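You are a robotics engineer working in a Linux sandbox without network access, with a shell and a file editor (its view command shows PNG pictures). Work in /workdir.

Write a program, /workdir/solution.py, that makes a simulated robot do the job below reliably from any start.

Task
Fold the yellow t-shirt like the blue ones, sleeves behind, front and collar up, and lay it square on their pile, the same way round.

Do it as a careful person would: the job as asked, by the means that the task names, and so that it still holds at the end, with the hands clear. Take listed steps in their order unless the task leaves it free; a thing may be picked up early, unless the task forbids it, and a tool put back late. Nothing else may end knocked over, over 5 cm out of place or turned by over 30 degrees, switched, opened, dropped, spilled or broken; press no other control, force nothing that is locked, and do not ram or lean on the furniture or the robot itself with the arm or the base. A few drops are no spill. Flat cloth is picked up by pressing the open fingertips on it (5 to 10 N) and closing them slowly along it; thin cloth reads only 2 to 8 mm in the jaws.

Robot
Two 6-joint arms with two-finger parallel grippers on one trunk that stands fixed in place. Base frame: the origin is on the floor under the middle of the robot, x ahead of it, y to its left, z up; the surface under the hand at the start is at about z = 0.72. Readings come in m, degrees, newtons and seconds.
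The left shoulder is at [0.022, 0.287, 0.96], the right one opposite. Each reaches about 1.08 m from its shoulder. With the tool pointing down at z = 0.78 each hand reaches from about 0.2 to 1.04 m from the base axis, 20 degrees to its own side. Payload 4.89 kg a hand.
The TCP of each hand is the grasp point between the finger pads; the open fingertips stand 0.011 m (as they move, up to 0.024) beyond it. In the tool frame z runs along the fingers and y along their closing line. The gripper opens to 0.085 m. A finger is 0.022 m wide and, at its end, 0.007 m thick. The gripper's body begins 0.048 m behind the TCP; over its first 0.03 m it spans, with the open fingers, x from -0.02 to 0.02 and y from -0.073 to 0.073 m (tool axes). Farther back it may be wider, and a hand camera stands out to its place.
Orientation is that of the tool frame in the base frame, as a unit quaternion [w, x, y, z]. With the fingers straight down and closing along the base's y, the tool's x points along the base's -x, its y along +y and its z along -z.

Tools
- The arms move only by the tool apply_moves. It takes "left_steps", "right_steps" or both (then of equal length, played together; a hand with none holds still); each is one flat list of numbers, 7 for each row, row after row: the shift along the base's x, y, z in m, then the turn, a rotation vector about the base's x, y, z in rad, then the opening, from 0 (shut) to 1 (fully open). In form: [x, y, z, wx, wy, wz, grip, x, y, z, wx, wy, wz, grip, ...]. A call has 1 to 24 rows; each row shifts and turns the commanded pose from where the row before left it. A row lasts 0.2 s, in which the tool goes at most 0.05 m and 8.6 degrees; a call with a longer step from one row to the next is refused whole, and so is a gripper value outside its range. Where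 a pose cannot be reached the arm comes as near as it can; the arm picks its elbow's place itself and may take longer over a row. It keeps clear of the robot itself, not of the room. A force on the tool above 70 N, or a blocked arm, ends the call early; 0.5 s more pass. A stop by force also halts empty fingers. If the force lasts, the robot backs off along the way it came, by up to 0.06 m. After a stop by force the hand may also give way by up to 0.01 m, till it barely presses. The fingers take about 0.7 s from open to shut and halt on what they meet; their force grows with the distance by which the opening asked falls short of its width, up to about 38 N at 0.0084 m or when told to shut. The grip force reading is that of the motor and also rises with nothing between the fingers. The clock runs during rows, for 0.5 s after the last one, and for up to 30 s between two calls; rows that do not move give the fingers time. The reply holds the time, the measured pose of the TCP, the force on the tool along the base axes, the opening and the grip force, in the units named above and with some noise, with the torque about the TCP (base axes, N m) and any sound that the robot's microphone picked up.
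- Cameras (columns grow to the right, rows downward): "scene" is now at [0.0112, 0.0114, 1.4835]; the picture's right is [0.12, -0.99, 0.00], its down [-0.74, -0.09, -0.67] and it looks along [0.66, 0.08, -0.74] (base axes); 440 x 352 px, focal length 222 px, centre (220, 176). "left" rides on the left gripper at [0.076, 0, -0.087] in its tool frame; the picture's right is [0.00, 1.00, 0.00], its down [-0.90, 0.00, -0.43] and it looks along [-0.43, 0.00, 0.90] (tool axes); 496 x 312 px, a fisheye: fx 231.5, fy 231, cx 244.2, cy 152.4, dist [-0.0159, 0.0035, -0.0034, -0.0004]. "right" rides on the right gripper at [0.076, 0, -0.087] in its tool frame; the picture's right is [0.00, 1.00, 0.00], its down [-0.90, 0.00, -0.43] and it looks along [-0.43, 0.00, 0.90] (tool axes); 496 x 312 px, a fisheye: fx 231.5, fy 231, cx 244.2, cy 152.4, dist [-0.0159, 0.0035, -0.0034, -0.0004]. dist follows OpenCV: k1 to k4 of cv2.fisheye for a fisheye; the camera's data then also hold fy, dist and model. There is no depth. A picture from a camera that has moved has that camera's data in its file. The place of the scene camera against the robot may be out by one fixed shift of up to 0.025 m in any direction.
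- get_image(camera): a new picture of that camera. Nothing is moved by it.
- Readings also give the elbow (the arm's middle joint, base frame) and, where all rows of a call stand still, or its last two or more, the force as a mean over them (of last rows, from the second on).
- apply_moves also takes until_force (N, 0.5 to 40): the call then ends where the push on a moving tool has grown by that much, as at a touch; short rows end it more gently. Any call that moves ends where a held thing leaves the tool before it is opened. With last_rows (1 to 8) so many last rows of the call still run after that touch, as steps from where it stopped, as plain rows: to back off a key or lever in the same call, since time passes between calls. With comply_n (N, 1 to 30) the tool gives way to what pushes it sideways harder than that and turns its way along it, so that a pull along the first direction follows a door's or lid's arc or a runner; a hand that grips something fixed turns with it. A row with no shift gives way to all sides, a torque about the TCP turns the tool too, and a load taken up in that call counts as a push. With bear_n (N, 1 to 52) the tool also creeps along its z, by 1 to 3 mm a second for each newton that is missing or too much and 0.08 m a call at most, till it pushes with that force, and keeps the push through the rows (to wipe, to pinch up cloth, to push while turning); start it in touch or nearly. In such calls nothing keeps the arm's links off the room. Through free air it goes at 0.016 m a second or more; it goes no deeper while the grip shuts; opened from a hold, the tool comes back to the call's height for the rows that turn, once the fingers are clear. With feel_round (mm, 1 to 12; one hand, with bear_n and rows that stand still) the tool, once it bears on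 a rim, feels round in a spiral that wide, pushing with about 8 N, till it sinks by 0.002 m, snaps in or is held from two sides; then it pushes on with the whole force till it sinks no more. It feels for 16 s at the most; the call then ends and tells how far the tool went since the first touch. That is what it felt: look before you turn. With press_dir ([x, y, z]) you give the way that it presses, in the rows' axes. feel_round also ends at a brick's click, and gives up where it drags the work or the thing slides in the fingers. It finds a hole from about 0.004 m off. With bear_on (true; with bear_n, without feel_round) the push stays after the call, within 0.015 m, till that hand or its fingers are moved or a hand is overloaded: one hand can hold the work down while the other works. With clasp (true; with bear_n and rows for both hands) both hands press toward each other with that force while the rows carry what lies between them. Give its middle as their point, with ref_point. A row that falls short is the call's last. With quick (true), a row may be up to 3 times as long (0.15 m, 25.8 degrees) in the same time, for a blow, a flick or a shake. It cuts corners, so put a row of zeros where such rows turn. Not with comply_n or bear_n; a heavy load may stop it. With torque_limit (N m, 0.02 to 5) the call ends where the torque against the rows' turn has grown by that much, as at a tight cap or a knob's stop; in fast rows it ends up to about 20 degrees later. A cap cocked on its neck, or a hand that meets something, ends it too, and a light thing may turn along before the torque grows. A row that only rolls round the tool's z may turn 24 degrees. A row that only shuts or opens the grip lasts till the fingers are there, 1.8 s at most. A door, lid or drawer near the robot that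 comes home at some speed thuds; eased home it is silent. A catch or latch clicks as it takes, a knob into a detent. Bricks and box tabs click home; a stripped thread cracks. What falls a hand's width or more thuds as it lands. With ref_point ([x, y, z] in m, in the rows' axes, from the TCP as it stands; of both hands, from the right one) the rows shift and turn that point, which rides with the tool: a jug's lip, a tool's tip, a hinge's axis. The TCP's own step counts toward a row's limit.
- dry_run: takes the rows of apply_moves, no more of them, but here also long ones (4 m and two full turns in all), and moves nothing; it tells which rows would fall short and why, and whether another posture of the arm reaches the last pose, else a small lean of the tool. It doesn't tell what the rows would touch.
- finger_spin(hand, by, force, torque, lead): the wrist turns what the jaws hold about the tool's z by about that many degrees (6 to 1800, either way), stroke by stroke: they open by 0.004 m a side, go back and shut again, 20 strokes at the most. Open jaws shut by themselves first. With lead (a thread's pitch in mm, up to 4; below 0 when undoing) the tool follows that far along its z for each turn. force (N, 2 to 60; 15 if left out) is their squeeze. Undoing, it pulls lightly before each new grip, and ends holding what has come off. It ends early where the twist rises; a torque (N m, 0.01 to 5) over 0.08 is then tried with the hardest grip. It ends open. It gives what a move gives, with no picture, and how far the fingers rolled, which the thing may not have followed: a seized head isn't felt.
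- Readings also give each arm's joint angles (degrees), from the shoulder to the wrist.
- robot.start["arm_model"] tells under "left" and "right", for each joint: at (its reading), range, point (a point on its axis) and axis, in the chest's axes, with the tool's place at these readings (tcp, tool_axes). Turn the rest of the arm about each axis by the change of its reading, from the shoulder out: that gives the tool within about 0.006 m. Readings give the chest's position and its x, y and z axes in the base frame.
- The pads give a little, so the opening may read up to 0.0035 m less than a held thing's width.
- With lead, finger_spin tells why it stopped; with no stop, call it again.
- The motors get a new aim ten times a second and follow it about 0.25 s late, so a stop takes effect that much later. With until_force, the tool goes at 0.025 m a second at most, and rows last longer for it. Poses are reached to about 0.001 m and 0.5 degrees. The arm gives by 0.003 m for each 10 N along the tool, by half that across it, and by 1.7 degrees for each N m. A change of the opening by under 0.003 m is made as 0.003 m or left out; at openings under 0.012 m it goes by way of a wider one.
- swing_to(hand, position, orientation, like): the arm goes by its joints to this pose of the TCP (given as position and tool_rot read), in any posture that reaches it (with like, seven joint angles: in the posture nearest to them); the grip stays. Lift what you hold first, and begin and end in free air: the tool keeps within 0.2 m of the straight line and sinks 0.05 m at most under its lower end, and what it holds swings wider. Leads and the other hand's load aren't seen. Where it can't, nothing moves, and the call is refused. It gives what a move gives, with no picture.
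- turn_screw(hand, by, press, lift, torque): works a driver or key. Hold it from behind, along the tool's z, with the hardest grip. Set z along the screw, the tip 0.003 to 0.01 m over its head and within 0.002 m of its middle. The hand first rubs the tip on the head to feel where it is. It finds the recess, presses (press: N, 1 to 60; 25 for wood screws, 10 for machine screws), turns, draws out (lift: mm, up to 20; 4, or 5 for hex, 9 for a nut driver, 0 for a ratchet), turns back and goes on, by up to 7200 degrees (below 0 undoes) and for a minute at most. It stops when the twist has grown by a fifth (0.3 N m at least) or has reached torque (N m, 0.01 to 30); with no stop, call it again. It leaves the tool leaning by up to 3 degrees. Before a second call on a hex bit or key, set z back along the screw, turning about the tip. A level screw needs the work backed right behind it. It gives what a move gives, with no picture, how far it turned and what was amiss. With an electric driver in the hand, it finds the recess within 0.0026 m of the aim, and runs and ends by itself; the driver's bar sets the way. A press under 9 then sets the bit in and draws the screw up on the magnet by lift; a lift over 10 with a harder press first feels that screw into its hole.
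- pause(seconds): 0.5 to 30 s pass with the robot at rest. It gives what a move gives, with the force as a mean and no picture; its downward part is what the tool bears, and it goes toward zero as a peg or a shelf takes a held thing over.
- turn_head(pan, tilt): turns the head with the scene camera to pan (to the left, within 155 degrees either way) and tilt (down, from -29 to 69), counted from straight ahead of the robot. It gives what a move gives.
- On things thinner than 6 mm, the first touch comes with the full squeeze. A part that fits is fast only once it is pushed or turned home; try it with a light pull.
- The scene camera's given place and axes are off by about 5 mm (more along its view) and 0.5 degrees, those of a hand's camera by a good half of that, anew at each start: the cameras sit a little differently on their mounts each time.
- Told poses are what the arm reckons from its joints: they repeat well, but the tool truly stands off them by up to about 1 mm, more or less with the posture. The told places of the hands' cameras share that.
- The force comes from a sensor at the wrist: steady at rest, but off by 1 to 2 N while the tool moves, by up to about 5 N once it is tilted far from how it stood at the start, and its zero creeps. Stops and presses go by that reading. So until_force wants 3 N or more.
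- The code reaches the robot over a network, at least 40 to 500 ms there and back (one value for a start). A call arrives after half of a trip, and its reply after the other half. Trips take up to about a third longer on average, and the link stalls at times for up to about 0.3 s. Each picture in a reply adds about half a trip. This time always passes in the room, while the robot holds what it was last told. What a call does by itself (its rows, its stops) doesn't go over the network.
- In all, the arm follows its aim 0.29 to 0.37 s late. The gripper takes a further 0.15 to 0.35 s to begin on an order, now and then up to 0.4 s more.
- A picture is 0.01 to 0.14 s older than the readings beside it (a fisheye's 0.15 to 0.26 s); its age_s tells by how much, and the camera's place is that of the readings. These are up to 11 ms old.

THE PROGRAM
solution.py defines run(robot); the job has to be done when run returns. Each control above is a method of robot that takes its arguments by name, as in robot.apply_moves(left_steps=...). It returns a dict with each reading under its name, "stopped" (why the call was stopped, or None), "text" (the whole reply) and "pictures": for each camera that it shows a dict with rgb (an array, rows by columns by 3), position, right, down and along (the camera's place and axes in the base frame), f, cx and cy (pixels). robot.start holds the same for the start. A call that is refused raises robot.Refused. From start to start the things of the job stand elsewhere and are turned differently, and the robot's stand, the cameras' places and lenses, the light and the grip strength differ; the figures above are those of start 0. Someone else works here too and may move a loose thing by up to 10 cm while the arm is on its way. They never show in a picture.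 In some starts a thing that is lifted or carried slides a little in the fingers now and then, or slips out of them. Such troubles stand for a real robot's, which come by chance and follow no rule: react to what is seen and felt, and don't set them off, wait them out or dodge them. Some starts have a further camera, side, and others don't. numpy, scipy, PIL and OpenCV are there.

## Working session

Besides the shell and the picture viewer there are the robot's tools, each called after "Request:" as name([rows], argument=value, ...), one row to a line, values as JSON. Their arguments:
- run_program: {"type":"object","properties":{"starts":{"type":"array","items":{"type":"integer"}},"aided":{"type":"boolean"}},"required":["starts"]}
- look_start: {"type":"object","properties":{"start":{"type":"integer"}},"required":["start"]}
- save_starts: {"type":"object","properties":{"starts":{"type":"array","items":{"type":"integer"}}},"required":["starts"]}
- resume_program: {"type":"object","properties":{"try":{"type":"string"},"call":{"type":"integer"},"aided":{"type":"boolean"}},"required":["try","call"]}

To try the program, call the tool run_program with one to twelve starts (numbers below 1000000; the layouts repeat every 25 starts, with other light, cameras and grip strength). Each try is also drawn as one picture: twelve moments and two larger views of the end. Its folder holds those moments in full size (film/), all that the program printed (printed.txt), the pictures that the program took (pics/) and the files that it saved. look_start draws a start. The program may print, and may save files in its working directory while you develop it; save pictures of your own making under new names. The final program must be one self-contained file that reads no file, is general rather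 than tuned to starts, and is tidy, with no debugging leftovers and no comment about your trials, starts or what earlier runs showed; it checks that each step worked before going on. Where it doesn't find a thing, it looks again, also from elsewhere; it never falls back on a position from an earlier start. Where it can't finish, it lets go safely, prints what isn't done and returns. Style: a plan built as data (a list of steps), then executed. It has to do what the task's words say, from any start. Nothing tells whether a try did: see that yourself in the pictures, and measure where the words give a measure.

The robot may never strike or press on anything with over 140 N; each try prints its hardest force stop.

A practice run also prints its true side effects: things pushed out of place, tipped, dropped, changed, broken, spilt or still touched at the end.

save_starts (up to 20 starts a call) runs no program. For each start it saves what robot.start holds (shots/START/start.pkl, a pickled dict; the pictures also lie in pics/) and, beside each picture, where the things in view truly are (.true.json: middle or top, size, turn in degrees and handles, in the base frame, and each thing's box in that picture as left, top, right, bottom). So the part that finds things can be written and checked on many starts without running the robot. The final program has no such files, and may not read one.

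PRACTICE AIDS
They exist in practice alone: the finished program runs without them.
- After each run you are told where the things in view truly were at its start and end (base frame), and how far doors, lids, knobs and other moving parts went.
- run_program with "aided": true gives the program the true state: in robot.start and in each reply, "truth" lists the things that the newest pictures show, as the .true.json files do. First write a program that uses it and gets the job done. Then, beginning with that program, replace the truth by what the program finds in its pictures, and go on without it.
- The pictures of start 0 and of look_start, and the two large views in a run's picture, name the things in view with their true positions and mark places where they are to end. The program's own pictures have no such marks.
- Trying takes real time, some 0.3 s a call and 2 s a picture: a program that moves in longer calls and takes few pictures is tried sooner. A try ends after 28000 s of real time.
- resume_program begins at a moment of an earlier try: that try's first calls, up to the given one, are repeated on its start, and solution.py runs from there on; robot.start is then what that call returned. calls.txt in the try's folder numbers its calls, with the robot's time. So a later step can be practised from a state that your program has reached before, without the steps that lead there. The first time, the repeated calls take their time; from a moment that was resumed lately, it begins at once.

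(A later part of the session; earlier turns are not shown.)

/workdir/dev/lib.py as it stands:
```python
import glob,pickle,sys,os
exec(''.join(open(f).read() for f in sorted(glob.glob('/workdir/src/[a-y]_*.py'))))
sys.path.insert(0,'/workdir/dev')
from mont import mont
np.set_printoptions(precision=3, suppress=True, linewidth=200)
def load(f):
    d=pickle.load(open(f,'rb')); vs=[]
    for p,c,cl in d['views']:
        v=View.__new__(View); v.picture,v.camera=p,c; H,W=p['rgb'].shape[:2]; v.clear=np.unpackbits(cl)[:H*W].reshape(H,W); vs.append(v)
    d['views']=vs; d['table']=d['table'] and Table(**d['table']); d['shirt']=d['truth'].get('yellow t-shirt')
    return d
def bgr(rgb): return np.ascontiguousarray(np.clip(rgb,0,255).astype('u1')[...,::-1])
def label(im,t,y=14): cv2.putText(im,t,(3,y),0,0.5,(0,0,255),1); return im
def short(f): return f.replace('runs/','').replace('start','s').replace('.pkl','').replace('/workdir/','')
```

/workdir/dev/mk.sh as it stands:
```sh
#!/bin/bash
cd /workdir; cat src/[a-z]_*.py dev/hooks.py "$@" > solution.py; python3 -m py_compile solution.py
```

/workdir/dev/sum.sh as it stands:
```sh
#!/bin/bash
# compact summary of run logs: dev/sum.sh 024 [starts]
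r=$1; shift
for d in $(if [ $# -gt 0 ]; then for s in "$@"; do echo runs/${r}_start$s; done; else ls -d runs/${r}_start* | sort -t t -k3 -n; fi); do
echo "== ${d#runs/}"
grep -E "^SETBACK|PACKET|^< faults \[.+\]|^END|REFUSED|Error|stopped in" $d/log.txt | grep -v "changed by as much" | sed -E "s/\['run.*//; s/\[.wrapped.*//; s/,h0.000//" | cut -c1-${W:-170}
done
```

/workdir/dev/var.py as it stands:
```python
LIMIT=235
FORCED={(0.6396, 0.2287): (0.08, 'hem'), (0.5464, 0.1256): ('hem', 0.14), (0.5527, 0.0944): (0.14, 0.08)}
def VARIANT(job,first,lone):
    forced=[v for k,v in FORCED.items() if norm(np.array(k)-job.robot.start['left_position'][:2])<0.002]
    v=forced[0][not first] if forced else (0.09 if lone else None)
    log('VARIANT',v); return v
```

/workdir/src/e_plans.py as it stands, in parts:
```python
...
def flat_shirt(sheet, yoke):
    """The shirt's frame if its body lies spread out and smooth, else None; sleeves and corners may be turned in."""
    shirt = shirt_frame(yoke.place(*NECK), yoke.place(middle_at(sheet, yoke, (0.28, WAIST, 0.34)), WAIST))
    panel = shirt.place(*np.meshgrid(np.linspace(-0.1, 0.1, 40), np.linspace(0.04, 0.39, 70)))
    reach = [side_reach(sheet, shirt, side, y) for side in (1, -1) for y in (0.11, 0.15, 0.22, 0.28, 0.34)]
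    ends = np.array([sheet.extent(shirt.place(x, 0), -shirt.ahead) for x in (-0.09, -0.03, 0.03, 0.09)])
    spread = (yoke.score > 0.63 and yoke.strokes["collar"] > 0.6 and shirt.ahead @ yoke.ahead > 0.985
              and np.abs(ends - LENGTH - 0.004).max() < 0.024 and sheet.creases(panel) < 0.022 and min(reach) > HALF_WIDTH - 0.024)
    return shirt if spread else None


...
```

```bash
cd /workdir && cat src/b_room.py dev/hooks.py
```

```text
# ---------------------------------------------------------------- finding the table

@dataclass
class Table:
    """A rectangle: `inward` points away from the robot; the limits are along it and along its left."""
    inward: np.ndarray
    near: float
    far: float
    right: float
    left: float

    def margin(self, xy):
        """How far points lie inside the table's edge."""
        a, b = dot(xy, self.inward), dot(xy, left_of(self.inward))
        return np.minimum(np.minimum(a - self.near, self.far - a), np.minimum(b - self.right, self.left - b))


def extra_blue(rgb, valid):
    """Blueness over that of the grey surroundings, which takes out the camera's colour cast."""
    blue = blueness(rgb)
    return (blue - np.median(blue[valid])) * valid if valid.any() else np.zeros_like(blue)


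def find_yellow(views):
    """Where the largest yellow thing lies, roughly; None if there is none."""
    grid = Grid(np.array([0.55, 0.0]), 1.1, 0.008)
    votes, seen = np.zeros((2, grid.size, grid.size))
    for view in views:
        rgb, valid = view.flattened(grid, 0.02)
        votes += valid & (yellowness(rgb) > 0.4)
        seen += valid
    blob = largest_blob(opened((votes >= 0.6 * np.maximum(seen, 1)) & (norm(grid.xy) < 1.25), 3))
    return grid.xy[blob].mean(0) if blob.sum() * grid.cell ** 2 > 0.004 else None


def find_table(views, inside):
    """The table's edges are the straight lines round a point on it that all views put in the same place."""
    grid = Grid(inside, 1.2, 0.005)
    slopes = []
    for view in views:
        rgb, valid = view.flattened(grid, 0.0)
        things = opened((yellowness(rgb) > 0.4) | (extra_blue(rgb, valid & (norm(grid.xy - inside) < 0.4)) > 0.12), 3)
        things |= valid & (blueness(rgb) > np.median(blueness(rgb)[valid]) + 0.2) if valid.any() else False
        valid = ndimage.binary_erosion(valid, iterations=4) & ~ndimage.binary_dilation(things, iterations=8)
        shade = np.log(cv2.GaussianBlur(rgb, (0, 0), 1.2) + 10)
        shade = shade + 3 * (shade - shade.mean(-1, keepdims=True))
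        gradient = np.stack([cv2.Sobel(shade, cv2.CV_32F, 1, 0), cv2.Sobel(shade, cv2.CV_32F, 0, 1)], -1)
        gradient = gradient @ grid.axes.astype(np.float32)
        gradient /= np.sqrt((gradient ** 2).sum((2, 3), keepdims=True)) + 0.25
        slopes.append((gradient[..., 0] * valid[..., None], gradient[..., 1] * valid[..., None], valid.astype(np.float32)))

    def evidence(normal, offsets, spread):
        xy = inside + offsets[:, None, None] * normal + spread[:, None] * left_of(normal)
        u, v = np.moveaxis(grid.pixel(xy).astype(np.float32), -1, 0)
        total, weight = np.zeros(len(offsets)), np.full(len(offsets), 0.3 * len(spread))
        for layers in slopes:
            gx, gy, valid = (cv2.remap(layer, u, v, cv2.INTER_LINEAR) for layer in layers)
            count = valid.sum(1)
            total += np.sqrt(count * norm((gx * normal[0] + gy * normal[1]).sum(1)))
            weight += count
        return (total / weight) ** 2

    def first_line(normal, spread):
        offsets = np.arange(0.2, 1.1, 0.005)
        strength = evidence(normal, offsets, spread)
        peaks = (strength == ndimage.maximum_filter1d(strength, 7)) & (strength > max(0.1, 0.55 * strength.max()))
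        return offsets[peaks.argmax()] if peaks.any() else None

    offsets, spread = np.arange(0.05, 0.45, 0.005), np.arange(-0.6, 0.6, 0.01)
    angles = bearing(inside) + np.radians(np.arange(-50, 50, 0.7))
    strength = np.array([evidence(-heading(angle), offsets, spread) for angle in angles])
    i, j = np.unravel_index(strength.argmax(), strength.shape)
    if strength[i, j] < 0.1:
        return None
    inward, near = heading(angles[i]), offsets[j]
    depth = np.arange(0.02 - near, 0.6 - near, 0.01)
    far = first_line(inward, spread)
    left, right = first_line(left_of(inward), -depth), first_line(-left_of(inward), depth)
    a, b = inside @ inward, inside @ left_of(inward)
    return Table(inward, a - near, a + (far or 0.6 - near), b - (right or 0.55), b + (left or 0.55))


# ---------------------------------------------------------------- finding the pile

def find_blue(views, table):
    """Where the largest blue thing on the table lies, roughly; None if there is none."""
    grid = Grid(np.array([0.55, 0.0]), 1.2, 0.008)
    on_table = table.margin(grid.xy) > 0.02
    votes, seen = np.zeros((2, grid.size, grid.size))
    for view in views:
        rgb, valid = view.flattened(grid, 0.03)
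        votes += extra_blue(rgb, valid & on_table) > 0.15
        seen += valid
    blob = largest_blob(opened(votes >= 0.6 * np.maximum(seen, 1), 5))
    return grid.xy[blob].mean(0) if blob.sum() * grid.cell ** 2 > 0.008 else None


def fit_box(grid, mask, ahead):
    """The rectangle along the straight parts of a blob's four edges, facing about `ahead`."""
    points = grid.xy[mask]
    angle = np.radians(cv2.minAreaRect((points * 1000).astype(np.float32))[2])
    frame = Frame(points.mean(0), heading(bearing(ahead) + wrap(angle - bearing(ahead), np.pi / 2)))
    stations, steps = np.linspace(-0.065, 0.065, 14), np.arange(0, 0.3, 0.001)

    def edge(way):
        probes = frame.origin + stations[:, None, None] * left_of(way) + steps[:, None] * way
        return grid.sample(mask, probes).sum(1) * 0.001

    def slant(reach):
        return np.median((reach[7:] - reach[:7]) / (stations[7] - stations[0]))

    def edges():
        return [edge(heading(bearing(frame.ahead) + quarter * np.pi / 2)) for quarter in range(4)]

    frame.ahead = heading(bearing(frame.ahead) - np.mean([slant(reach) for reach in edges()]))
    top, left, bottom, right = (np.median(reach) for reach in edges())
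    return Box(frame.place((left - right) / 2, (bottom - top) / 2), frame.ahead, left + right, top + bottom)


def pile_height(views, centre):
    """The height at which two views of the pile's top agree best."""
    grid = Grid(centre, 0.17, 0.002)

    def agreement(height):
        (a, seen_a), (b, seen_b) = (view.flattened(grid, height) for view in views)
        a, b = (blurred(np.log(over(rgb[..., 0], 0) + 10), 1) for rgb in (a, b))
        both = ndimage.binary_erosion(seen_a & seen_b, iterations=8)
        a, b = (np.tanh(30 * (shade - blurred(shade, 3)))[both] for shade in (a, b))
        return a @ b / np.sqrt((a @ a) * (b @ b) + 1e-9)

    return max(np.arange(0.015, 0.1, 0.003), key=agreement)


def measure_pile(view, centre, height, table):
    """The top shirt of the pile, whose collar is its end with the most dark lines; None unless it is all in view."""
    grid = Grid(centre, 0.26, 0.002)
    (rgb, valid), (foot, _) = view.flattened(grid, height), view.flattened(grid, 0.3 * height)
    bare = valid & (table.margin(grid.xy) > 0.02) & (norm(grid.xy - centre) > 0.16) & (yellowness(rgb) < 0.3)
    if bare.sum() < 500:
        return None
    blue, low_blue = (blurred(blueness(colours * 150 / np.median(rgb[bare], 0)), 1) for colours in (rgb, foot))
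    level = max(0.5 * np.percentile(blue[norm(grid.xy - centre) < 0.1], 75), 0.08)
    mask = ndimage.binary_fill_holes(largest_blob(opened((blue > level) & (low_blue > level) & valid, 5)))
    if mask.sum() * grid.cell ** 2 < 0.02 or not valid[ndimage.binary_dilation(mask, iterations=2)].all():
        return None
    box = fit_box(grid, mask, table.inward)
    box = box if box.length > box.width else fit_box(grid, mask, left_of(box.ahead))
    x, y = np.meshgrid(np.linspace(-0.05, 0.05, 30), np.linspace(0.03, 0.085, 20))
    lines = np.abs(dark_lines(rgb, mask))
    ends = [grid.sample(lines, box.place(x, sign * y)).mean() for sign in (-1, 1)]
    return replace(box, ahead=box.ahead * np.sign(ends[0] - ends[1]), height=height)



# ======== development hooks
import pickle, time, traceback, builtins
np.set_printoptions(precision=3, suppress=True, linewidth=200)
def log(*a):
    with open('log.txt','a') as f: builtins.print(*a,file=f)
def print(*a): log('PRINT',*a); builtins.print(*a)
class Spy:
    def __init__(s,robot):
        s._r=robot; s.start=robot.start; s.Refused=robot.Refused; s.truth={}; s.n=0; s.t=robot.start.get('t',0); s.keep(robot.start); s.t0=time.time()
    def keep(s,rep):
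        for t in rep.get('truth') or []:
            s.truth[t['name'] if 'size' not in t else 'pile%.2f'%t['centre'][2]]=t
    def __getattr__(s,name):
        f=getattr(s._r,name)
        def call(**kw):
            if s.t-s.start.get('t',0)>globals().get('LIMIT',1e9): raise TimeoutError
            try: rep=f(**kw)
            except s.Refused as e: log('REFUSED',str(e)[:300]); raise
            s.n+=1; s.keep(rep); s.t=rep.get('t',s.t)
            who='/'.join(x.name for x in traceback.extract_stack()[-9:-1] if x.name not in('play','move','run','call','<module>','press','wrapped'))[-44:]
            if name=='get_image': log(' ',s.n,'pic',kw['camera'])
            else: log(' ',s.n,f"{s.t:.1f}",who,*[f"{h[0]}{np.array(rep[h+'_position'])} F{np.array(rep[h+'_force'])} o{rep[h+'_opening']*1000:.1f}" for h in HANDS if h+'_steps' in kw],(rep.get('stopped') or '')[:90],*[l[:170] for l in rep['text'].split('\n') if l and not l.startswith(('t:','left_','right_','chest','head','stopped')) and 'joints allow' not in l])
            return rep
        return call
    def shirt(s): return s.truth.get('yellow t-shirt')
SAVED=[0]; SPY=[None]
def save(cell,tag,views,**extra):
    SAVED[0]+=1; r=cell.robot
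    log('SAVE',SAVED[0],tag,'call',r.n,{k:(np.round(v,3).tolist()) for k,v in (r.shirt() or {}).items() if k in('own_corners','lies_open','neck','top_z')})
    pickle.dump(dict(tag=tag,views=[(v.picture,v.camera,np.packbits(v.clear)) for v in views],truth=dict(r.truth),table=cell.table and vars(cell.table),pile=cell.pile and vars(cell.pile),reading={k:v for k,v in cell.arms.reading.items() if k not in('pictures','text')},n=r.n,state=dict(shirt=cell.shirt and {k:np.asarray(x).tolist() for k,x in vars(cell.shirt).items()},packet=cell.packet and {k:np.asarray(x).tolist() for k,x in vars(cell.packet).items()},hand=cell.hand,lead_side=cell.lead_side and int(cell.lead_side)),**extra),open(f'v{SAVED[0]:02d}_{tag}.pkl','wb'))
def show(v):
    if isinstance(v,np.ndarray): return np.array2string(v) if v.size<9 else '..'
    if isinstance(v,(float,np.floating)): return f'{v:.3f}'
    if isinstance(v,Match): return f'M({show(v.origin)},{np.degrees(bearing(v.ahead)):.0f},s{v.score:.2f} '+' '.join(f'{(k if isinstance(k,str) else k[0])[:5]}{x:.2f}' for k,x in v.strokes.items())+')'
    if isinstance(v,Box): return f'B({show(v.origin)},{np.degrees(bearing(v.ahead)):.1f},{v.width:.3f}x{v.length:.3f},h{v.height:.3f})'
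    if isinstance(v,Frame): return f'F({show(v.origin)},{np.degrees(bearing(v.ahead)):.1f})'
    if isinstance(v,(Lay,Grip,Table,Throw)): return type(v).__name__+'('+' '.join(f'{k}={show(x)}' for k,x in vars(v).items())+')'
    if isinstance(v,dict): return '{'+' '.join(f'{k}:{show(x)}' for k,x in v.items())+'}'
    if isinstance(v,(list,tuple)): return '['+' '.join(map(show,v))+']'
    return str(v) if isinstance(v,(str,int,bool,np.bool_,type(None))) else '_'
def watch(owner,name,args=True,result=True):
    f=owner[name] if isinstance(owner,dict) else getattr(owner,name)
    def wrapped(*a,**k):
        if args: log(f'> [{SPY[0].n} {SPY[0].t:.0f}s]',name,*[x for x in map(show,a) if x!='_'],show(k) if k else '')
        out=f(*a,**k)
        if result: log('<',name,show(out))
        return out
    if isinstance(owner,dict): owner[name]=wrapped
    else: setattr(owner,name,wrapped)
    return wrapped
_sheet=Sheet.__init__
def _init(self,views,centre,table,height=0.004):
    self.views,self.level=list(views),height; _sheet(self,views,centre,table,height)
Sheet.__init__=_init
_see=Cell.see
def wrapped(self,*a,**k):
    out=_see(self,*a,**k); st=[x.name for x in traceback.extract_stack()[:-1] if x.name not in('wrapped','see_packet','see_in_place','lay_out')]
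    save(self,st[-1],out.views,centre=out.grid.centre,level=out.level); log('  area %.3f hidden %d'%(out.area,len(out.hidden))); return out
Cell.see=wrapped
_packet=Job.see_packet
def wrapped(self,*a,**k): _packet(self,*a,**k); log('  PACKET',show(self.packet))
Job.see_packet=wrapped
_mp=measure_pile
def measure_pile(view,centre,height,table):
    out=_mp(view,centre,height,table); log('PILE',show(out),[(k,np.round(t['centre'],3).tolist(),round(t['yaw']+90,1)) for k,t in SPY[0].truth.items() if k.startswith('pile')]); return out
_ph=pile_height
def pile_height(views,centre):
    SAVED[0]+=0; pickle.dump(dict(views=[(v.picture,v.camera,np.packbits(v.clear)) for v in views],truth=dict(SPY[0].truth),table=None,centre=centre),open(f'pile{SPY[0].n}.pkl','wb')); return _ph(views,centre)
def _setback(self,*a):
    Exception.__init__(self,*a); log('SETBACK',a,[f'{x.name}:{x.lineno}' for x in traceback.extract_stack()[-6:-1]])
Setback.__init__=_setback
for _n in WATCHED if 'WATCHED' in globals() else 'lay_by_end lay_by_far_tips trail pinch brush fold_over slide hoist'.split(): watch(Job,_n,result=False)
for _n in ['pull_taut']: watch(Job,_n,args=False)
for _n in 'flat_shirt shoulders_free faults find_table plan_approach'.split(): watch(globals(),_n,args=False)
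watch(Tracer,'find',args=False)
for _s in PLAN: _s.action_name=_s.action.__name__; _s.action=watch({_s.action.__name__:_s.action},_s.action.__name__,result=False)
_run=run
def run(robot):
    SPY[0]=spy=Spy(robot)
    try: (globals().get('experiment') or _run)(spy)
    except TimeoutError: print('time limit')
    except Exception: log(traceback.format_exc()); builtins.print(traceback.format_exc()[-900:])
    log('END',spy.n,spy.t); builtins.print('t',round(spy.t),'calls',spy.n)
```

```bash
cd /workdir && sed -i 's/np.abs(ends - LENGTH - 0.004).max() < 0.024/np.abs(ends - LENGTH).max() < 0.029/' src/e_plans.py && sed -i '/^MOST_SETBACKS = 6/d' src/f_job.py && dev/mk.sh dev/var.py
```

```text
(no output)
```

Request:
run_program(starts=[1,2,14,7,9,10,11,15,17,18,20,22], aided=true)

```text
start 1: the program ran to its end; ended at 236 s after 107 calls; force stops 0; side effects: child tee is still touched; picture: runs/027_start1/film.png
truly, at the start (base frame, m): yellow t-shirt middle [0.612, 0.037, 0.745], its own corners (two of the hem, then the upper outer ends) [[0.546, 0.026, 0.722], [0.614, 0.012, 0.747], [0.579, 0.114, 0.721], [0.602, -0.042, 0.721]], the middle of its top edge [0.672, 0.119, 0.721], 21% lying open; folded blue t-shirt middle [0.639, -0.362, 0.751], turned -115.0 degrees; folded blue t-shirt middle [0.637, -0.353, 0.73], turned -118.0 degrees
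truly, at the end (base frame, m): yellow t-shirt middle [0.596, 0.357, 0.962], its own corners (two of the hem, then the upper outer ends) [[0.623, 0.286, 0.96], [0.592, 0.318, 1.244], [0.583, 0.346, 0.9], [0.609, 0.471, 0.754]], the middle of its top edge [0.561, 0.293, 0.8], 15% lying open
Could not fold the first sleeve behind: the side did not fold straight.
Could not fold the first sleeve behind: the side did not fold straight.
time limit
t 236 calls 107

start 2: the program ran to its end; ended at 238 s after 113 calls; force stops 0; side effects: child tee is still touched; picture: runs/027_start2/film.png
truly, at the start (base frame, m): yellow t-shirt middle [0.614, -0.133, 0.745], its own corners (two of the hem, then the upper outer ends) [[0.549, -0.151, 0.722], [0.619, -0.157, 0.747], [0.572, -0.061, 0.721], [0.612, -0.213, 0.721]], the middle of its top edge [0.664, -0.045, 0.721], 20% lying open; folded blue t-shirt middle [0.597, -0.465, 0.751], turned -105.0 degrees; folded blue t-shirt middle [0.595, -0.463, 0.73], turned -108.0 degrees
truly, at the end (base frame, m): yellow t-shirt middle [0.602, -0.442, 0.772], its own corners (two of the hem, then the upper outer ends) [[0.658, -0.352, 0.73], [0.609, -0.513, 0.765], [0.643, -0.438, 0.778], [0.725, -0.443, 0.77]], the middle of its top edge [0.733, -0.476, 0.763], 31% lying open; folded blue t-shirt middle [0.597, -0.466, 0.751], turned -105.0 degrees; folded blue t-shirt middle [0.595, -0.463, 0.73], turned -108.0 degrees
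Could not brush the sleeves out: the shirt has shifted.
time limit
t 238 calls 113

start 14: the program ran to its end; ended at 235 s after 110 calls; force stops 0; side effects: child tee is still touched; picture: runs/027_start14/film.png
truly, at the start (base frame, m): yellow t-shirt middle [0.742, -0.153, 0.745], its own corners (two of the hem, then the upper outer ends) [[0.675, -0.146, 0.722], [0.737, -0.178, 0.747], [0.73, -0.071, 0.721], [0.71, -0.227, 0.721]], the middle of its top edge [0.821, -0.091, 0.721], 21% lying open; folded blue t-shirt middle [0.735, -0.449, 0.751], turned -68.0 degrees; folded blue t-shirt middle [0.733, -0.446, 0.73], turned -70.0 degrees
truly, at the end (base frame, m): yellow t-shirt middle [0.459, -0.003, 0.968], its own corners (two of the hem, then the upper outer ends) [[0.458, 0.149, 0.746], [0.469, -0.147, 0.745], [0.493, -0.169, 1.037], [0.453, 0.209, 1.057]], the middle of its top edge [0.428, -0.011, 1.119], 14% lying open
Could not brush the sleeves out: the shirt has shifted.
Could not brush the sleeves out: the shirt has shifted.
Could not brush the sleeves out: the shirt has shifted.
time limit
t 235 calls 110

start 7: the program ran to its end; ended at 238 s after 103 calls; force stops 2, the hardest at 70 N; side effects: none; picture: runs/027_start7/film.png
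truly, at the start (base frame, m): yellow t-shirt middle [0.507, 0.344, 0.745], its own corners (two of the hem, then the upper outer ends) [[0.468, 0.29, 0.722], [0.527, 0.328, 0.747], [0.43, 0.375, 0.721], [0.556, 0.28, 0.721]], the middle of its top edge [0.493, 0.444, 0.721], 20% lying open
truly, at the end (base frame, m): yellow t-shirt middle [0.728, 0.282, 0.728], its own corners (two of the hem, then the upper outer ends) [[0.724, 0.057, 0.726], [0.56, 0.322, 0.722], [0.816, 0.54, 0.724], [0.632, 0.137, 0.73]], the middle of its top edge [0.683, 0.372, 0.722], 48% lying open; folded blue t-shirt middle [0.897, 0.143, 0.73], turned -32.0 degrees; folded blue t-shirt middle [0.905, 0.136, 0.751], turned -30.0 degrees
Could not brush the sleeves out: the shirt has shifted.
Could not brush the sleeves out: the left hand did not get where it was sent.
Could not spread the shirt out: the left hand did not get where it was sent.
time limit
t 238 calls 103

start 9: the program ran to its end; ended at 242 s after 86 calls; force stops 1, the hardest at 89 N; side effects: child tee is still touched; picture: runs/027_start9/film.png
truly, at the start (base frame, m): yellow t-shirt middle [0.36, -0.562, 0.745], its own corners (two of the hem, then the upper outer ends) [[0.313, -0.514, 0.722], [0.341, -0.578, 0.747], [0.403, -0.491, 0.721], [0.289, -0.599, 0.721]], the middle of its top edge [0.461, -0.564, 0.721], 21% lying open
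truly, at the end (base frame, m): yellow t-shirt middle [0.733, -0.238, 0.767], its own corners (two of the hem, then the upper outer ends) [[0.653, -0.448, 0.731], [0.521, -0.2, 0.722], [0.711, -0.036, 0.727], [0.883, -0.4, 0.734]], the middle of its top edge [0.835, -0.218, 0.822], 61% lying open
Could not brush the sleeves out: the shirt has shifted.
Could not brush the sleeves out: the left hand did not get where it was sent.
Could not spread the shirt out: the right hand did not get where it was sent.
time limit
t 242 calls 86

start 10: the program ran to its end; ended at 237 s after 87 calls; force stops 3, the hardest at 96 N; side effects: child tee is still touched; picture: runs/027_start10/film.png
truly, at the start (base frame, m): yellow t-shirt middle [0.612, 0.397, 0.745], its own corners (two of the hem, then the upper outer ends) [[0.573, 0.342, 0.722], [0.631, 0.381, 0.747], [0.534, 0.427, 0.721], [0.661, 0.334, 0.721]], the middle of its top edge [0.595, 0.497, 0.721], 21% lying open
truly, at the end (base frame, m): yellow t-shirt middle [0.728, 0.429, 0.728], its own corners (two of the hem, then the upper outer ends) [[0.669, 0.584, 0.735], [0.574, 0.426, 0.728], [0.773, 0.193, 0.735], [0.59, 0.546, 0.728]], the middle of its top edge [0.689, 0.307, 0.723], 49% lying open; folded blue t-shirt middle [0.877, 0.105, 0.73], turned -52.0 degrees; folded blue t-shirt middle [0.879, 0.106, 0.751], turned -49.0 degrees
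Could not brush the sleeves out: the left hand did not get where it was sent.
Could not spread the shirt out: the left hand did not get where it was sent.
Could not spread the shirt out: the left hand did not get where it was sent.
time limit
t 237 calls 87

start 11: the program ran to its end; ended at 237 s after 110 calls; force stops 1, the hardest at 71 N; side effects: child tee is still touched; picture: runs/027_start11/film.png
truly, at the start (base frame, m): yellow t-shirt middle [0.74, 0.071, 0.745], its own corners (two of the hem, then the upper outer ends) [[0.673, 0.082, 0.722], [0.734, 0.047, 0.747], [0.732, 0.154, 0.721], [0.705, -0.001, 0.721]], the middle of its top edge [0.822, 0.129, 0.721], 20% lying open; folded blue t-shirt middle [0.875, -0.227, 0.751], turned -66.0 degrees
truly, at the end (base frame, m): yellow t-shirt middle [0.85, 0.144, 0.729], its own corners (two of the hem, then the upper outer ends) [[0.789, 0.091, 0.729], [0.86, -0.059, 0.722], [0.685, 0.007, 0.729], [0.914, 0.378, 0.721]], the middle of its top edge [0.74, 0.254, 0.722], 55% lying open
Could not brush the sleeves out: the shirt has shifted.
Could not brush the sleeves out: the shirt has shifted.
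Could not brush the sleeves out: the left hand did not get where it was sent.
Could not spread the shirt out: the left hand did not get where it was sent.
time limit
t 237 calls 110

start 15: the program ran to its end; ended at 237 s after 115 calls; force stops 0; side effects: none; picture: runs/027_start15/film.png
truly, at the start (base frame, m): yellow t-shirt middle [0.645, -0.088, 0.745], its own corners (two of the hem, then the upper outer ends) [[0.579, -0.098, 0.722], [0.647, -0.113, 0.747], [0.612, -0.011, 0.721], [0.634, -0.167, 0.721]], the middle of its top edge [0.706, -0.006, 0.721], 21% lying open; folded blue t-shirt middle [0.671, -0.567, 0.751], turned -80.0 degrees; folded blue t-shirt middle [0.67, -0.557, 0.73], turned -83.0 degrees
truly, at the end (base frame, m): yellow t-shirt middle [0.655, -0.551, 0.772], its own corners (two of the hem, then the upper outer ends) [[0.714, -0.501, 0.767], [0.726, -0.572, 0.77], [0.692, -0.501, 0.776], [0.738, -0.545, 0.763]], the middle of its top edge [0.785, -0.529, 0.763], 32% lying open; folded blue t-shirt middle [0.67, -0.567, 0.751], turned -80.0 degrees; folded blue t-shirt middle [0.67, -0.557, 0.73], turned -83.0 degrees
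Could not see that it lies square: the shirt does not lie square on the pile.
Could not spread the shirt out: the pile of blue shirts is not to be seen.
Could not spread the shirt out: the pile of blue shirts is not to be seen.
time limit
t 236 calls 115

start 17: the program ran to its end; ended at 239 s after 102 calls; force stops 0; side effects: none; picture: runs/027_start17/film.png
truly, at the start (base frame, m): yellow t-shirt middle [0.771, -0.248, 0.745], its own corners (two of the hem, then the upper outer ends) [[0.704, -0.242, 0.722], [0.767, -0.273, 0.747], [0.758, -0.166, 0.721], [0.741, -0.323, 0.721]], the middle of its top edge [0.849, -0.184, 0.721], 20% lying open; folded blue t-shirt middle [0.831, -0.511, 0.751], turned -75.0 degrees; folded blue t-shirt middle [0.83, -0.502, 0.73], turned -78.0 degrees
truly, at the end (base frame, m): yellow t-shirt middle [0.865, -0.022, 0.729], its own corners (two of the hem, then the upper outer ends) [[0.854, -0.284, 0.722], [0.779, -0.157, 0.725], [0.909, 0.174, 0.745], [0.701, 0.031, 0.723]], the middle of its top edge [0.927, 0.157, 0.722], 49% lying open; folded blue t-shirt middle [0.83, -0.502, 0.73], turned -78.0 degrees; folded blue t-shirt middle [0.831, -0.511, 0.751], turned -75.0 degrees
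Could not turn the shirt front up: the shirt is not folded neatly: its collar does not show in the middle.
time limit
t 238 calls 102

start 18: the program ran to its end; ended at 236 s after 96 calls; force stops 1, the hardest at 70 N; side effects: child tee is still touched; picture: runs/027_start18/film.png
truly, at the start (base frame, m): yellow t-shirt middle [0.735, -0.198, 0.745], its own corners (two of the hem, then the upper outer ends) [[0.669, -0.208, 0.722], [0.737, -0.223, 0.747], [0.703, -0.121, 0.721], [0.723, -0.278, 0.721]], the middle of its top edge [0.797, -0.118, 0.721], 20% lying open; folded blue t-shirt middle [0.717, -0.538, 0.751], turned -75.0 degrees; folded blue t-shirt middle [0.716, -0.529, 0.73], turned -77.0 degrees
truly, at the end (base frame, m): yellow t-shirt middle [0.514, 0.062, 0.971], its own corners (two of the hem, then the upper outer ends) [[0.542, 0.079, 0.808], [0.572, -0.099, 0.969], [0.513, -0.102, 0.871], [0.5, 0.294, 1.076]], the middle of its top edge [0.492, 0.146, 0.886], 23% lying open
Could not brush the sleeves out: the shirt has shifted.
Could not brush the sleeves out: the left hand did not get where it was sent.
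time limit
t 236 calls 96

start 20: the program ran to its end; ended at 238 s after 100 calls; force stops 0; side effects: none; picture: runs/027_start20/film.png
truly, at the start (base frame, m): yellow t-shirt middle [0.786, -0.217, 0.745], its own corners (two of the hem, then the upper outer ends) [[0.719, -0.219, 0.722], [0.785, -0.242, 0.747], [0.762, -0.137, 0.721], [0.766, -0.294, 0.721]], the middle of its top edge [0.855, -0.143, 0.721], 21% lying open; folded blue t-shirt middle [0.793, -0.619, 0.751], turned -103.0 degrees; folded blue t-shirt middle [0.791, -0.618, 0.73], turned -106.0 degrees
truly, at the end (base frame, m): yellow t-shirt middle [0.743, 0.005, 0.723], its own corners (two of the hem, then the upper outer ends) [[0.973, 0.144, 0.731], [0.949, -0.15, 0.739], [0.629, -0.231, 0.729], [0.647, 0.256, 0.724]], the middle of its top edge [0.545, 0.012, 0.722], 98% lying open; folded blue t-shirt middle [0.791, -0.618, 0.73], turned -106.0 degrees; folded blue t-shirt middle [0.793, -0.619, 0.751], turned -103.0 degrees
Could not brush the sleeves out: the shirt has shifted.
Could not brush the sleeves out: the shirt has shifted.
time limit
t 238 calls 100

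start 22: the program ran to its end; ended at 239 s after 95 calls; force stops 0; side effects: child tee is still touched; picture: runs/027_start22/film.png
truly, at the start (base frame, m): yellow t-shirt middle [0.714, -0.09, 0.745], its own corners (two of the hem, then the upper outer ends) [[0.649, -0.072, 0.722], [0.705, -0.114, 0.747], [0.715, -0.007, 0.721], [0.671, -0.158, 0.721]], the middle of its top edge [0.802, -0.041, 0.721], 21% lying open; folded blue t-shirt middle [0.842, -0.456, 0.751], turned -78.0 degrees; folded blue t-shirt middle [0.841, -0.447, 0.73], turned -80.0 degrees
truly, at the end (base frame, m): yellow t-shirt middle [0.756, -0.092, 0.725], its own corners (two of the hem, then the upper outer ends) [[0.921, 0.103, 0.734], [0.995, -0.154, 0.728], [0.683, -0.295, 0.741], [0.625, 0.113, 0.729]], the middle of its top edge [0.58, -0.143, 0.722], 87% lying open; folded blue t-shirt middle [0.841, -0.447, 0.73], turned -80.0 degrees; folded blue t-shirt middle [0.842, -0.456, 0.751], turned -78.0 degrees
Could not brush the sleeves out: the shirt has shifted.
Could not brush the sleeves out: the shirt has shifted.
time limit
t 239 calls 95
```

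```bash
cd /workdir && dev/sum.sh 027; grep -n -A14 "brush_sleeves" runs/027_start20/log.txt | cut -c1-260 | head -60
```

```text
== 027_start1
SETBACK ('the side did not fold straight',) ['<module>:74', 'run:1833', 'run:1742', 'wrapped:1798', 'fold_side:1609']
SETBACK ('the side did not fold straight',) ['<module>:74', 'run:1833', 'run:1742', 'wrapped:1798', 'fold_side:1609']
END 107 236.3
== 027_start2
SETBACK ('the shirt has shifted',) 
  PACKET B([0.543 0.026],171.6,0.187x0.228)
  PACKET B([0.534 0.018],8.3,0.196x0.237)
  PACKET B([ 0.894 -0.301],-25.6,0.198x0.242)
  PACKET B([ 0.909 -0.319],-21.1,0.198x0.242)
END 113 238.2
== 027_start7
SETBACK ('the shirt has shifted',) 
  78 174.5 brush_sleeves/brush/travel/travel l[0.753 0.527 0.745] F[-11.1 -35.9   6.5] o42.8 r[0.604 0.094 0.758] F[12.3 36.8 -1.1] o41.1 stopped in row 19 (left hand): t
SETBACK ('the left hand did not get where it was sent',) 
  80 182.2 recover/check_pile/look/travel/travel l[0.772 0.454 0.846] F[-10.3 -31.6   1.4] o52.7 r[0.619 0.018 0.873] F[10.6 33.7 -4.7] o52.7 stopped in row 4 (right hand
SETBACK ('the left hand did not get where it was sent',) ['check_pile:1657', 'look:978', 'travel:953', 'travel:409', 'move:356']
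END 103 238.4
== 027_start9
SETBACK ('the shirt has shifted',) 
  85 234.7 brush_sleeves/brush/travel/travel l[ 0.68  -0.03   0.761] F[ 18.7 -34.5  -0.7] o41.4 r[ 0.893 -0.421  0.745] F[-18.2  31.6   8.6] o42.9 stopped in row 18 (righ
SETBACK ('the left hand did not get where it was sent',) 
SETBACK ('the right hand did not get where it was sent',) 
END 86 241.6
== 027_start10
  51 135.8 brush_sleeves/brush/travel/travel l[0.753 0.572 0.745] F[ -8.3 -38.8   5.3] o42.0 r[0.648 0.133 0.759] F[ 8.5 39.7 -2.1] o34.8 stopped in row 19 (left hand): t
SETBACK ('the left hand did not get where it was sent',) 
  53 144.2 recover/check_pile/look/travel/travel l[0.775 0.47  0.848] F[ -9.7 -40.4  -0.9] o52.8 r[0.66  0.027 0.879] F[11.5 43.8 -3.7] o51.1 stopped in row 4 (left hand)
SETBACK ('the left hand did not get where it was sent',) ['check_pile:1657', 'look:978', 'travel:953', 'travel:409', 'move:356']
  55 152.5 recover/check_pile/look/travel/travel l[0.791 0.4   0.939] F[0.2 0.9 0. ] o51.1 r[ 0.661 -0.07   0.977] F[ 0.1 -0.7 -0.2] o51.6 stopped in row 3 (left hand): t
SETBACK ('the left hand did not get where it was sent',) ['check_pile:1657', 'look:978', 'travel:953', 'travel:409', 'move:356']
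END 87 237.0
== 027_start11
SETBACK ('the shirt has shifted',) 
SETBACK ('the shirt has shifted',) 
  78 161.7 brush_sleeves/brush/travel/travel l[0.824 0.39  0.746] F[-17.1 -36.    3.7] o40.0 r[ 0.637 -0.022  0.758] F[17.5 36.9 -1.7] o40.3 stopped in row 21 (right hand
SETBACK ('the left hand did not get where it was sent',) 
SETBACK ('the left hand did not get where it was sent',) ['check_pile:1657', 'look:978', 'travel:953', 'travel:409', 'move:356']
END 110 236.8
== 027_start14
SETBACK ('the shirt has shifted',) 
SETBACK ('the shirt has shifted',) 
SETBACK ('the shirt has shifted',) 
END 110 235.2
== 027_start15
  PACKET B([0.606 0.031],175.4,0.178x0.222)
  PACKET B([0.647 0.008],-5.3,0.192x0.237)
  PACKET B([ 0.897 -0.303],8.7,0.191x0.233)
  PACKET B([ 0.663 -0.552],15.8,0.194x0.239)
SETBACK ('the shirt does not lie square on the pile',) ['<module>:74', 'run:1833', 'run:1742', 'wrapped:1798', 'check_stack:1704']
SETBACK ('the pile of blue shirts is not to be seen',) 
SETBACK ('the pile of blue shirts is not to be seen',) 
END 115 236.5
== 027_start17
  PACKET B([ 0.652 -0.022],-178.4,0.189x0.215)
  PACKET B([ 0.66 -0.01],0.5,0.189x0.224)
< faults [its collar does not show in the middle]
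SETBACK ('the shirt is not folded neatly: its collar does not show in the middle',) 
END 102 238.4
== 027_start18
SETBACK ('the shirt has shifted',) 
  79 190.9 see_in_place/see/look/travel/travel l[0.628 0.263 0.753] F[0.5 0.1 0.6] o47.7 r[ 0.643 -0.249  0.753] F[-0.3 -0.1 -0.5] o46.4 stopped in row 2 (right hand): th
SETBACK ('the left hand did not get where it was sent',) ['see:986', 'look:978', 'travel:953', 'travel:409', 'move:356']
END 96 235.5
== 027_start20
SETBACK ('the shirt has shifted',) 
SETBACK ('the shirt has shifted',) 
END 100 237.9
== 027_start22
SETBACK ('the shirt has shifted',) 
SETBACK ('the shirt has shifted',) 
END 95 239.0
78:> [41 97s] brush_sleeves 
79-> [41 97s] brush {left:[[0.633 0.087] [0.671 0.248]]} 
80:  42 102.6 brush_sleeves/brush/travel/travel l[0.67  0.248 0.749] F[ 0.2 -0.2  0.1] o39.9 r[ 0.54  -0.419  1.085] F[ 0.3  0.  -0.7] o85.1 
81-  43 105.4 see_in_place/see/look/travel/travel l[0.744 0.107 1.115] F[ 0.1  0.3 -0.2] o84.7 r[ 0.772 -0.115  1.11 ] F[ 0.1  0.4 -0.3] o85.1 
82-  44 pic left
83-  45 pic right
84:SAVE 5 brush_sleeves call 45 {'top_z': 0.743, 'own_corners': [[0.992, 0.171, 0.736], [0.873, -0.118, 0.73], [0.545, -0.087, 0.726], [0.675, 0.336, 0.727]], 'lies_open': 0.96, 'neck': [0.541, 0.173, 0.722]}
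85-  area 0.136 hidden 0
86-< find M([ 0.529 -0.027],-172,s0.35 colla0.61 back 0.25 front0.39 shoul0.60 shoul0.42)
87:SETBACK ('the shirt has shifted',) ['run:1833', 'run:1742', 'wrapped:1798', 'brush_sleeves:1571', 'see_in_place:1561']
88-PRINT Could not brush the sleeves out: the shirt has shifted.
89-  46 109.4 recover/check_pile/look/travel/travel l[0.54  0.42  1.085] F[0.  0.2 0. ] o84.7 r[ 0.8   -0.623  1.004] F[ 0.8 -0.2 -0.5] o85.1 
90-  47 pic right
91-PILE B([ 0.785 -0.618],-13.3,0.180x0.215,h0.027) [('pile0.75', [0.793, -0.619, 0.751], -13.0), ('pile0.73', [0.791, -0.618, 0.73], -16.0)]
92-  48 112.6 recover/see/look/travel/travel l[0.756 0.193 1.108] F[0.2 0.3 0.1] o84.7 r[ 0.746 -0.03   1.116] F[-0.2  0.  -0.2] o85.1 
93-  49 pic left
94-  50 pic right
95-SAVE 6 recover call 50 {'top_z': 0.743, 'own_corners': [[0.992, 0.171, 0.736], [0.873, -0.118, 0.73], [0.545, -0.087, 0.726], [0.675, 0.336, 0.727]], 'lies_open': 0.96, 'neck': [0.541, 0.173, 0.722]}
96-  area 0.137 hidden 0
97-> [50 113s] spread_out 
98-< find M([0.534 0.171],160,s0.82 colla0.79 back 0.77 front0.12 shoul0.85 shoul0.92 armho0.80 armho0.60)
99-< shoulders_free True
100-< flat_shirt F([0.534 0.171],160.0)
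101-> [50 113s] lay_by_end {left:Grip(edge=[0.615 0.275] inward=[ 0.94  -0.342] bite=0.030 rake=0.070 top=0.015 outside=0.012 turn=0.000 force=4.500) right:Grip(edge=[0.529 0.04 ] inward=[ 0.94  -0.342] bite=0.030 rake=0.070 top=0.015 outside=0.012 turn=0.000 
--
135:> [68 161s] brush_sleeves 
136-> [68 161s] brush {right:[[ 0.634 -0.109] [ 0.674 -0.27 ]] left:[[0.641 0.101] [0.691 0.259]]} 
137:  69 166.5 brush_sleeves/brush/travel/travel l[0.691 0.258 0.748] F[ 0.5 -0.4  0.1] o40.3 r[ 0.674 -0.271  0.749] F[ 0.2  0.4 -0.4] o40.9 
138-  70 169.3 see_in_place/see/look/travel/travel l[0.775 0.093 1.11 ] F[0.4 0.2 0. ] o84.7 r[ 0.773 -0.108  1.109] F[ 0.5 -0.6 -0.8] o84.7 
139-  71 pic left
140-  72 pic right
141:SAVE 9 brush_sleeves call 72 {'top_z': 0.749, 'own_corners': [[0.893, 0.085, 0.741], [0.99, -0.185, 0.728], [0.656, -0.296, 0.739], [0.599, 0.088, 0.731]], 'lies_open': 0.9, 'neck': [0.554, -0.17, 0.722]}
142-  area 0.127 hidden 0
143-< find M([ 0.544 -0.168],-177,s0.45 colla0.72 back 0.68 front0.08 shoul0.77 shoul0.77)
144:SETBACK ('the shirt has shifted',) ['run:1833', 'run:1742', 'wrapped:1798', 'brush_sleeves:1571', 'see_in_place:1561']
145-PRINT Could not brush the sleeves out: the shirt has shifted.
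146-  73 173.3 recover/check_pile/look/travel/travel l[0.54  0.42  1.085] F[0.4 0.1 0.3] o84.7 r[ 0.801 -0.623  1.004] F[-0.2 -0.7 -0.9] o84.7 
147-  74 pic right
148-PILE B([ 0.785 -0.618],-13.3,0.180x0.214,h0.027) [('pile0.75', [0.793, -0.619, 0.751], -13.0), ('pile0.73', [0.791, -0.618, 0.73], -16.0)]
149-  75 176.2 recover/see/look/travel/travel l[0.753 0.008 1.115] F[0.1 0.  0.2] o84.7 r[ 0.79  -0.202  1.103] F[ 0.  -0.5 -0.1] o84.7 
150-  76 pic left
151-  77 pic right
152-SAVE 10 recover call 77 {'top_z': 0.749, 'own_corners': [[0.893, 0.085, 0.741], [0.99, -0.185, 0.728], [0.656, -0.296, 0.739], [0.599, 0.088, 0.731]], 'lies_open': 0.9, 'neck': [0.554, -0.17, 0.722]}
153-  area 0.128 hidden 0
154-> [77 176s] spread_out 
155-< find M([ 0.546 -0.167],-170,s0.79 colla0.83 back 0.75 front0.03 shoul0.85 shoul0.91 armho0.93 armho0.39)
156-< shoulders_free True
157-< flat_shirt None
158-< find M([ 0.526 -0.174],-163,s0.62 hem0.86 stitc0.70 flank0.82 flank0.06)
--
193:> [95 224s] brush_sleeves 
194-> [95 224s] brush {left:[[0.637 0.072] [0.671 0.235]]} 
195:  96 230.5 brush_sleeves/brush/travel/travel l[0.67  0.234 0.749] F[ 0.5 -0.2  0.3] o40.3 r[ 0.54  -0.42   1.085] F[ 0.3 -0.1 -0.7] o85.1 
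196-  97 233.3 see_in_place/see/look/travel/travel l[0.751 0.095 1.116] F[ 0.3 -0.1  0. ] o85.1 r[ 0.777 -0.127  1.11 ] F[ 0.2  0.  -0.1] o85.1 
197-  98 pic left
198-  99 pic right
199:SAVE 13 brush_sleeves call 99 {'top_z': 0.743, 'own_corners': [[0.973, 0.144, 0.731], [0.949, -0.15, 0.739], [0.629, -0.231, 0.729], [0.647, 0.256, 0.724]], 'lies_open': 0.98, 'neck': [0.545, 0.012, 0.722]}
200-  area 0.140 hidden 0
201-< find M([0.538 0.008],179,s0.51 colla0.91 back 0.68 front0.08 shoul0.84 shoul0.94)
202-> [99 233s] fold_side 1 True 
```

```bash
cd /workdir && cat dev/sheets.py; ls runs/027_start20 runs/027_start14 runs/027_start18
```

```text
exec(open('/workdir/dev/lib.py').read())
cols,w=int(sys.argv[1]),int(sys.argv[2]); ims=[]; H=int(os.environ.get('H',150))
def face(t):
    c=np.array(t['own_corners'])[:,:2]; return 'up' if sum(c[i-1,0]*c[i,1]-c[i,0]*c[i-1,1] for i in range(4))>0 else 'dn'
for f in sys.argv[3:]:
    d=load(f)
    try: sh=Sheet(d['views'],d['centre'],d['table'],d.get('level',0.004))
    except Exception as e: print(f,e); continue
    m=(sh.points.min(0)+sh.points.max(0))/2
    c=sh.grid.pixel(m).astype(int).clip(H,sh.grid.size-H)-H; im=cv2.resize(bgr(sh.rgb[c[1]:c[1]+2*H,c[0]:c[0]+2*H]),(w,w),interpolation=cv2.INTER_CUBIC)
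    t=d['shirt']
    if t and not os.environ.get('BARE'):
        for k,p in zip('12abN',t['own_corners']+[t['neck']]):
            q=((sh.grid.pixel(np.array(p[:2]))-c+.5)*w/2/H).astype(int); cv2.circle(im,tuple(q),2,(255,0,0),-1); cv2.putText(im,k,tuple(q+3),0,0.35,(255,0,0),1)
    cv2.putText(im,short(f).replace('lay_by_','')[1:]+' %s'%(t and face(t) or ''),(2,11),0,0.4,(0,0,255),1); ims.append(im)
mont(ims,'/workdir/pics/a.png',cols,w,w)
runs/027_start14:
calls.txt
film
film.png
log.txt
pics
pile7.pkl
printed.txt
solution.py
v01_lay_by_far_tips.pkl
v02_lay_by_far_tips.pkl
v03_lay_by_far_tips.pkl
v04_lay_by_end.pkl
v05_lay_by_end.pkl
v06_brush_sleeves.pkl
v07_recover.pkl
v08_lay_by_end.pkl
v09_brush_sleeves.pkl
v10_recover.pkl
v11_lay_by_end.pkl
v12_lay_by_end.pkl
v13_brush_sleeves.pkl
v14_recover.pkl

runs/027_start18:
calls.txt
film
film.png
log.txt
pics
pile7.pkl
printed.txt
solution.py
v01_lay_by_far_tips.pkl
v02_lay_by_far_tips.pkl
v03_lay_by_far_tips.pkl
v04_lay_by_end.pkl
v05_lay_by_end.pkl
v06_brush_sleeves.pkl
v07_recover.pkl
v08_lay_by_end.pkl
v09_lay_by_end.pkl
v10_recover.pkl
v11_lay_by_far_tips.pkl

runs/027_start20:
calls.txt
film
film.png
log.txt
pics
pile7.pkl
printed.txt
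solution.py
v01_lay_by_far_tips.pkl
v02_lay_by_far_tips.pkl
v03_lay_by_far_tips.pkl
v04_lay_by_end.pkl
v05_brush_sleeves.pkl
v06_recover.pkl
v07_lay_by_end.pkl
v08_lay_by_end.pkl
v09_brush_sleeves.pkl
v10_recover.pkl
v11_lay_by_end.pkl
v12_lay_by_end.pkl
v13_brush_sleeves.pkl
```

```bash
cd /workdir && rm -f pics/a.png; R=runs/027_start; H=170 python3 dev/sheets.py 6 300 ${R}20/v04* ${R}20/v05* ${R}20/v08* ${R}20/v09* ${R}20/v12* ${R}20/v13* ${R}14/v05* ${R}14/v06* ${R}14/v08* ${R}14/v09* ${R}14/v12* ${R}14/v13* ${R}18/v05* ${R}18/v06* ${R}18/v09* ${R}18/v10* $(ls ${R}22/v*pkl | grep -B1 brush | grep -v '^--' | head -2); grep -h -A3 "brush {" runs/027_start{14,22,18}/log.txt | cut -c1-200 | grep -v pic
```

```text
> [50 114s] brush {right:[[ 0.586 -0.109] [ 0.64  -0.266]] left:[[0.573 0.101] [0.608 0.263]]} 
  51 119.4 brush_sleeves/brush/travel/travel l[0.608 0.263 0.75 ] F[ 0.6 -0.5 -0.4] o40.5 r[ 0.64  -0.265  0.749] F[ 0.4  0.4 -0.1] o40.5 
  52 122.2 see_in_place/see/look/travel/travel l[0.719 0.102 1.109] F[ 0.9  0.8 -0.1] o85.3 r[ 0.72  -0.098  1.11 ] F[ 0.1  0.1 -0.9] o85.3 
--
> [69 150s] brush {right:[[ 0.591 -0.075] [ 0.628 -0.237]] left:[[0.6   0.135] [0.653 0.293]]} 
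  70 155.5 brush_sleeves/brush/travel/travel l[0.653 0.292 0.748] F[ 0.5 -0.6 -0.2] o40.5 r[ 0.628 -0.237  0.749] F[ 0.6  0.4 -0.3] o40.5 
  71 158.2 see_in_place/see/look/travel/travel l[0.732 0.127 1.11 ] F[ 0.6 -0.6 -0.6] o85.3 r[ 0.737 -0.074  1.11 ] F[ 0.3  0.2 -0.3] o85.3 
--
> [96 207s] brush {right:[[ 0.586 -0.102] [ 0.637 -0.261]] left:[[0.577 0.107] [0.616 0.269]]} 
  97 212.6 brush_sleeves/brush/travel/travel l[0.616 0.27  0.75 ] F[ 0.9 -0.4  0. ] o40.1 r[ 0.636 -0.26   0.749] F[ 0.2  0.5 -0.2] o40.1 
  98 215.4 see_in_place/see/look/travel/travel l[0.72  0.107 1.109] F[ 0.7 -0.3 -0.2] o85.3 r[ 0.723 -0.093  1.11 ] F[ 0.3  0.  -0.3] o84.7 
--
> [40 101s] brush {right:[[ 0.644 -0.097] [ 0.694 -0.256]]} 
  41 107.3 brush_sleeves/brush/travel/travel l[0.54  0.42  1.085] F[-0.2 -0.2  0.8] o84.9 r[ 0.695 -0.256  0.749] F[0.2 0.4 0.2] o40.0 
  42 110.4 see_in_place/see/look/travel/travel l[0.777 0.113 1.11 ] F[-0.1  0.3  0.4] o84.9 r[ 0.748 -0.11   1.115] F[-0.2  0.2 -0.3] o85.1 
--
> [67 166s] brush {right:[[ 0.641 -0.096] [ 0.689 -0.255]] left:[[0.638 0.114] [0.68  0.275]]} 
  68 173.0 brush_sleeves/brush/travel/travel l[0.68  0.275 0.749] F[ 0.  -0.5  0.3] o39.6 r[ 0.689 -0.255  0.75 ] F[-0.3  0.4  0. ] o40.0 
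  69 176.0 see_in_place/see/look/travel/travel l[0.775 0.111 1.11 ] F[-0.3  0.2  0.2] o85.1 r[ 0.745 -0.109  1.115] F[-0.5  0.1 -0.6] o85.1 
--
> [94 233s] brush {right:[[ 0.66  -0.091] [ 0.706 -0.251]] left:[[0.659 0.119] [0.703 0.279]]} 
  95 239.0 brush_sleeves/brush/travel/travel l[0.703 0.28  0.749] F[ 0.  -0.2  0. ] o40.5 r[ 0.707 -0.25   0.748] F[-0.3  0.3 -0.3] o40.0 
PRINT time limit
END 95 239.0
--
> [50 121s] brush {right:[[ 0.595 -0.096] [ 0.643 -0.255]] left:[[0.592 0.114] [0.634 0.275]]} 
  51 126.9 brush_sleeves/brush/travel/travel l[0.633 0.276 0.749] F[-0.2 -0.5 -0.3] o39.9 r[ 0.643 -0.255  0.749] F[ 0.6  0.9 -0.3] o40.7 
  52 129.9 see_in_place/see/look/travel/travel l[0.732 0.111 1.109] F[ 0.  -0.2 -0.3] o85.3 r[ 0.735 -0.088  1.11 ] F[0.1 0.2 0. ] o85.3 
--
> [77 184s] brush {right:[[ 0.595 -0.103] [ 0.645 -0.262]] left:[[0.588 0.107] [0.628 0.268]]} 
  78 189.8 brush_sleeves/brush/travel/travel l[0.628 0.26  0.75 ] F[  2.2 -27.3  -0.9] o42.4 r[ 0.644 -0.252  0.75 ] F[-3.1 27.9  0.5] o41.6 
  79 190.9 see_in_place/see/look/travel/travel l[0.628 0.263 0.753] F[0.5 0.1 0.6] o47.7 r[ 0.643 -0.249  0.753] F[-0.3 -0.1 -0.5] o46.4 stopped in row 2 (right hand): the force on the tool passed its
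SETBACK ('the left hand did not get where it was sent',) ['see:986', 'look:978', 'travel:953', 'travel:409', 'move:356']
```

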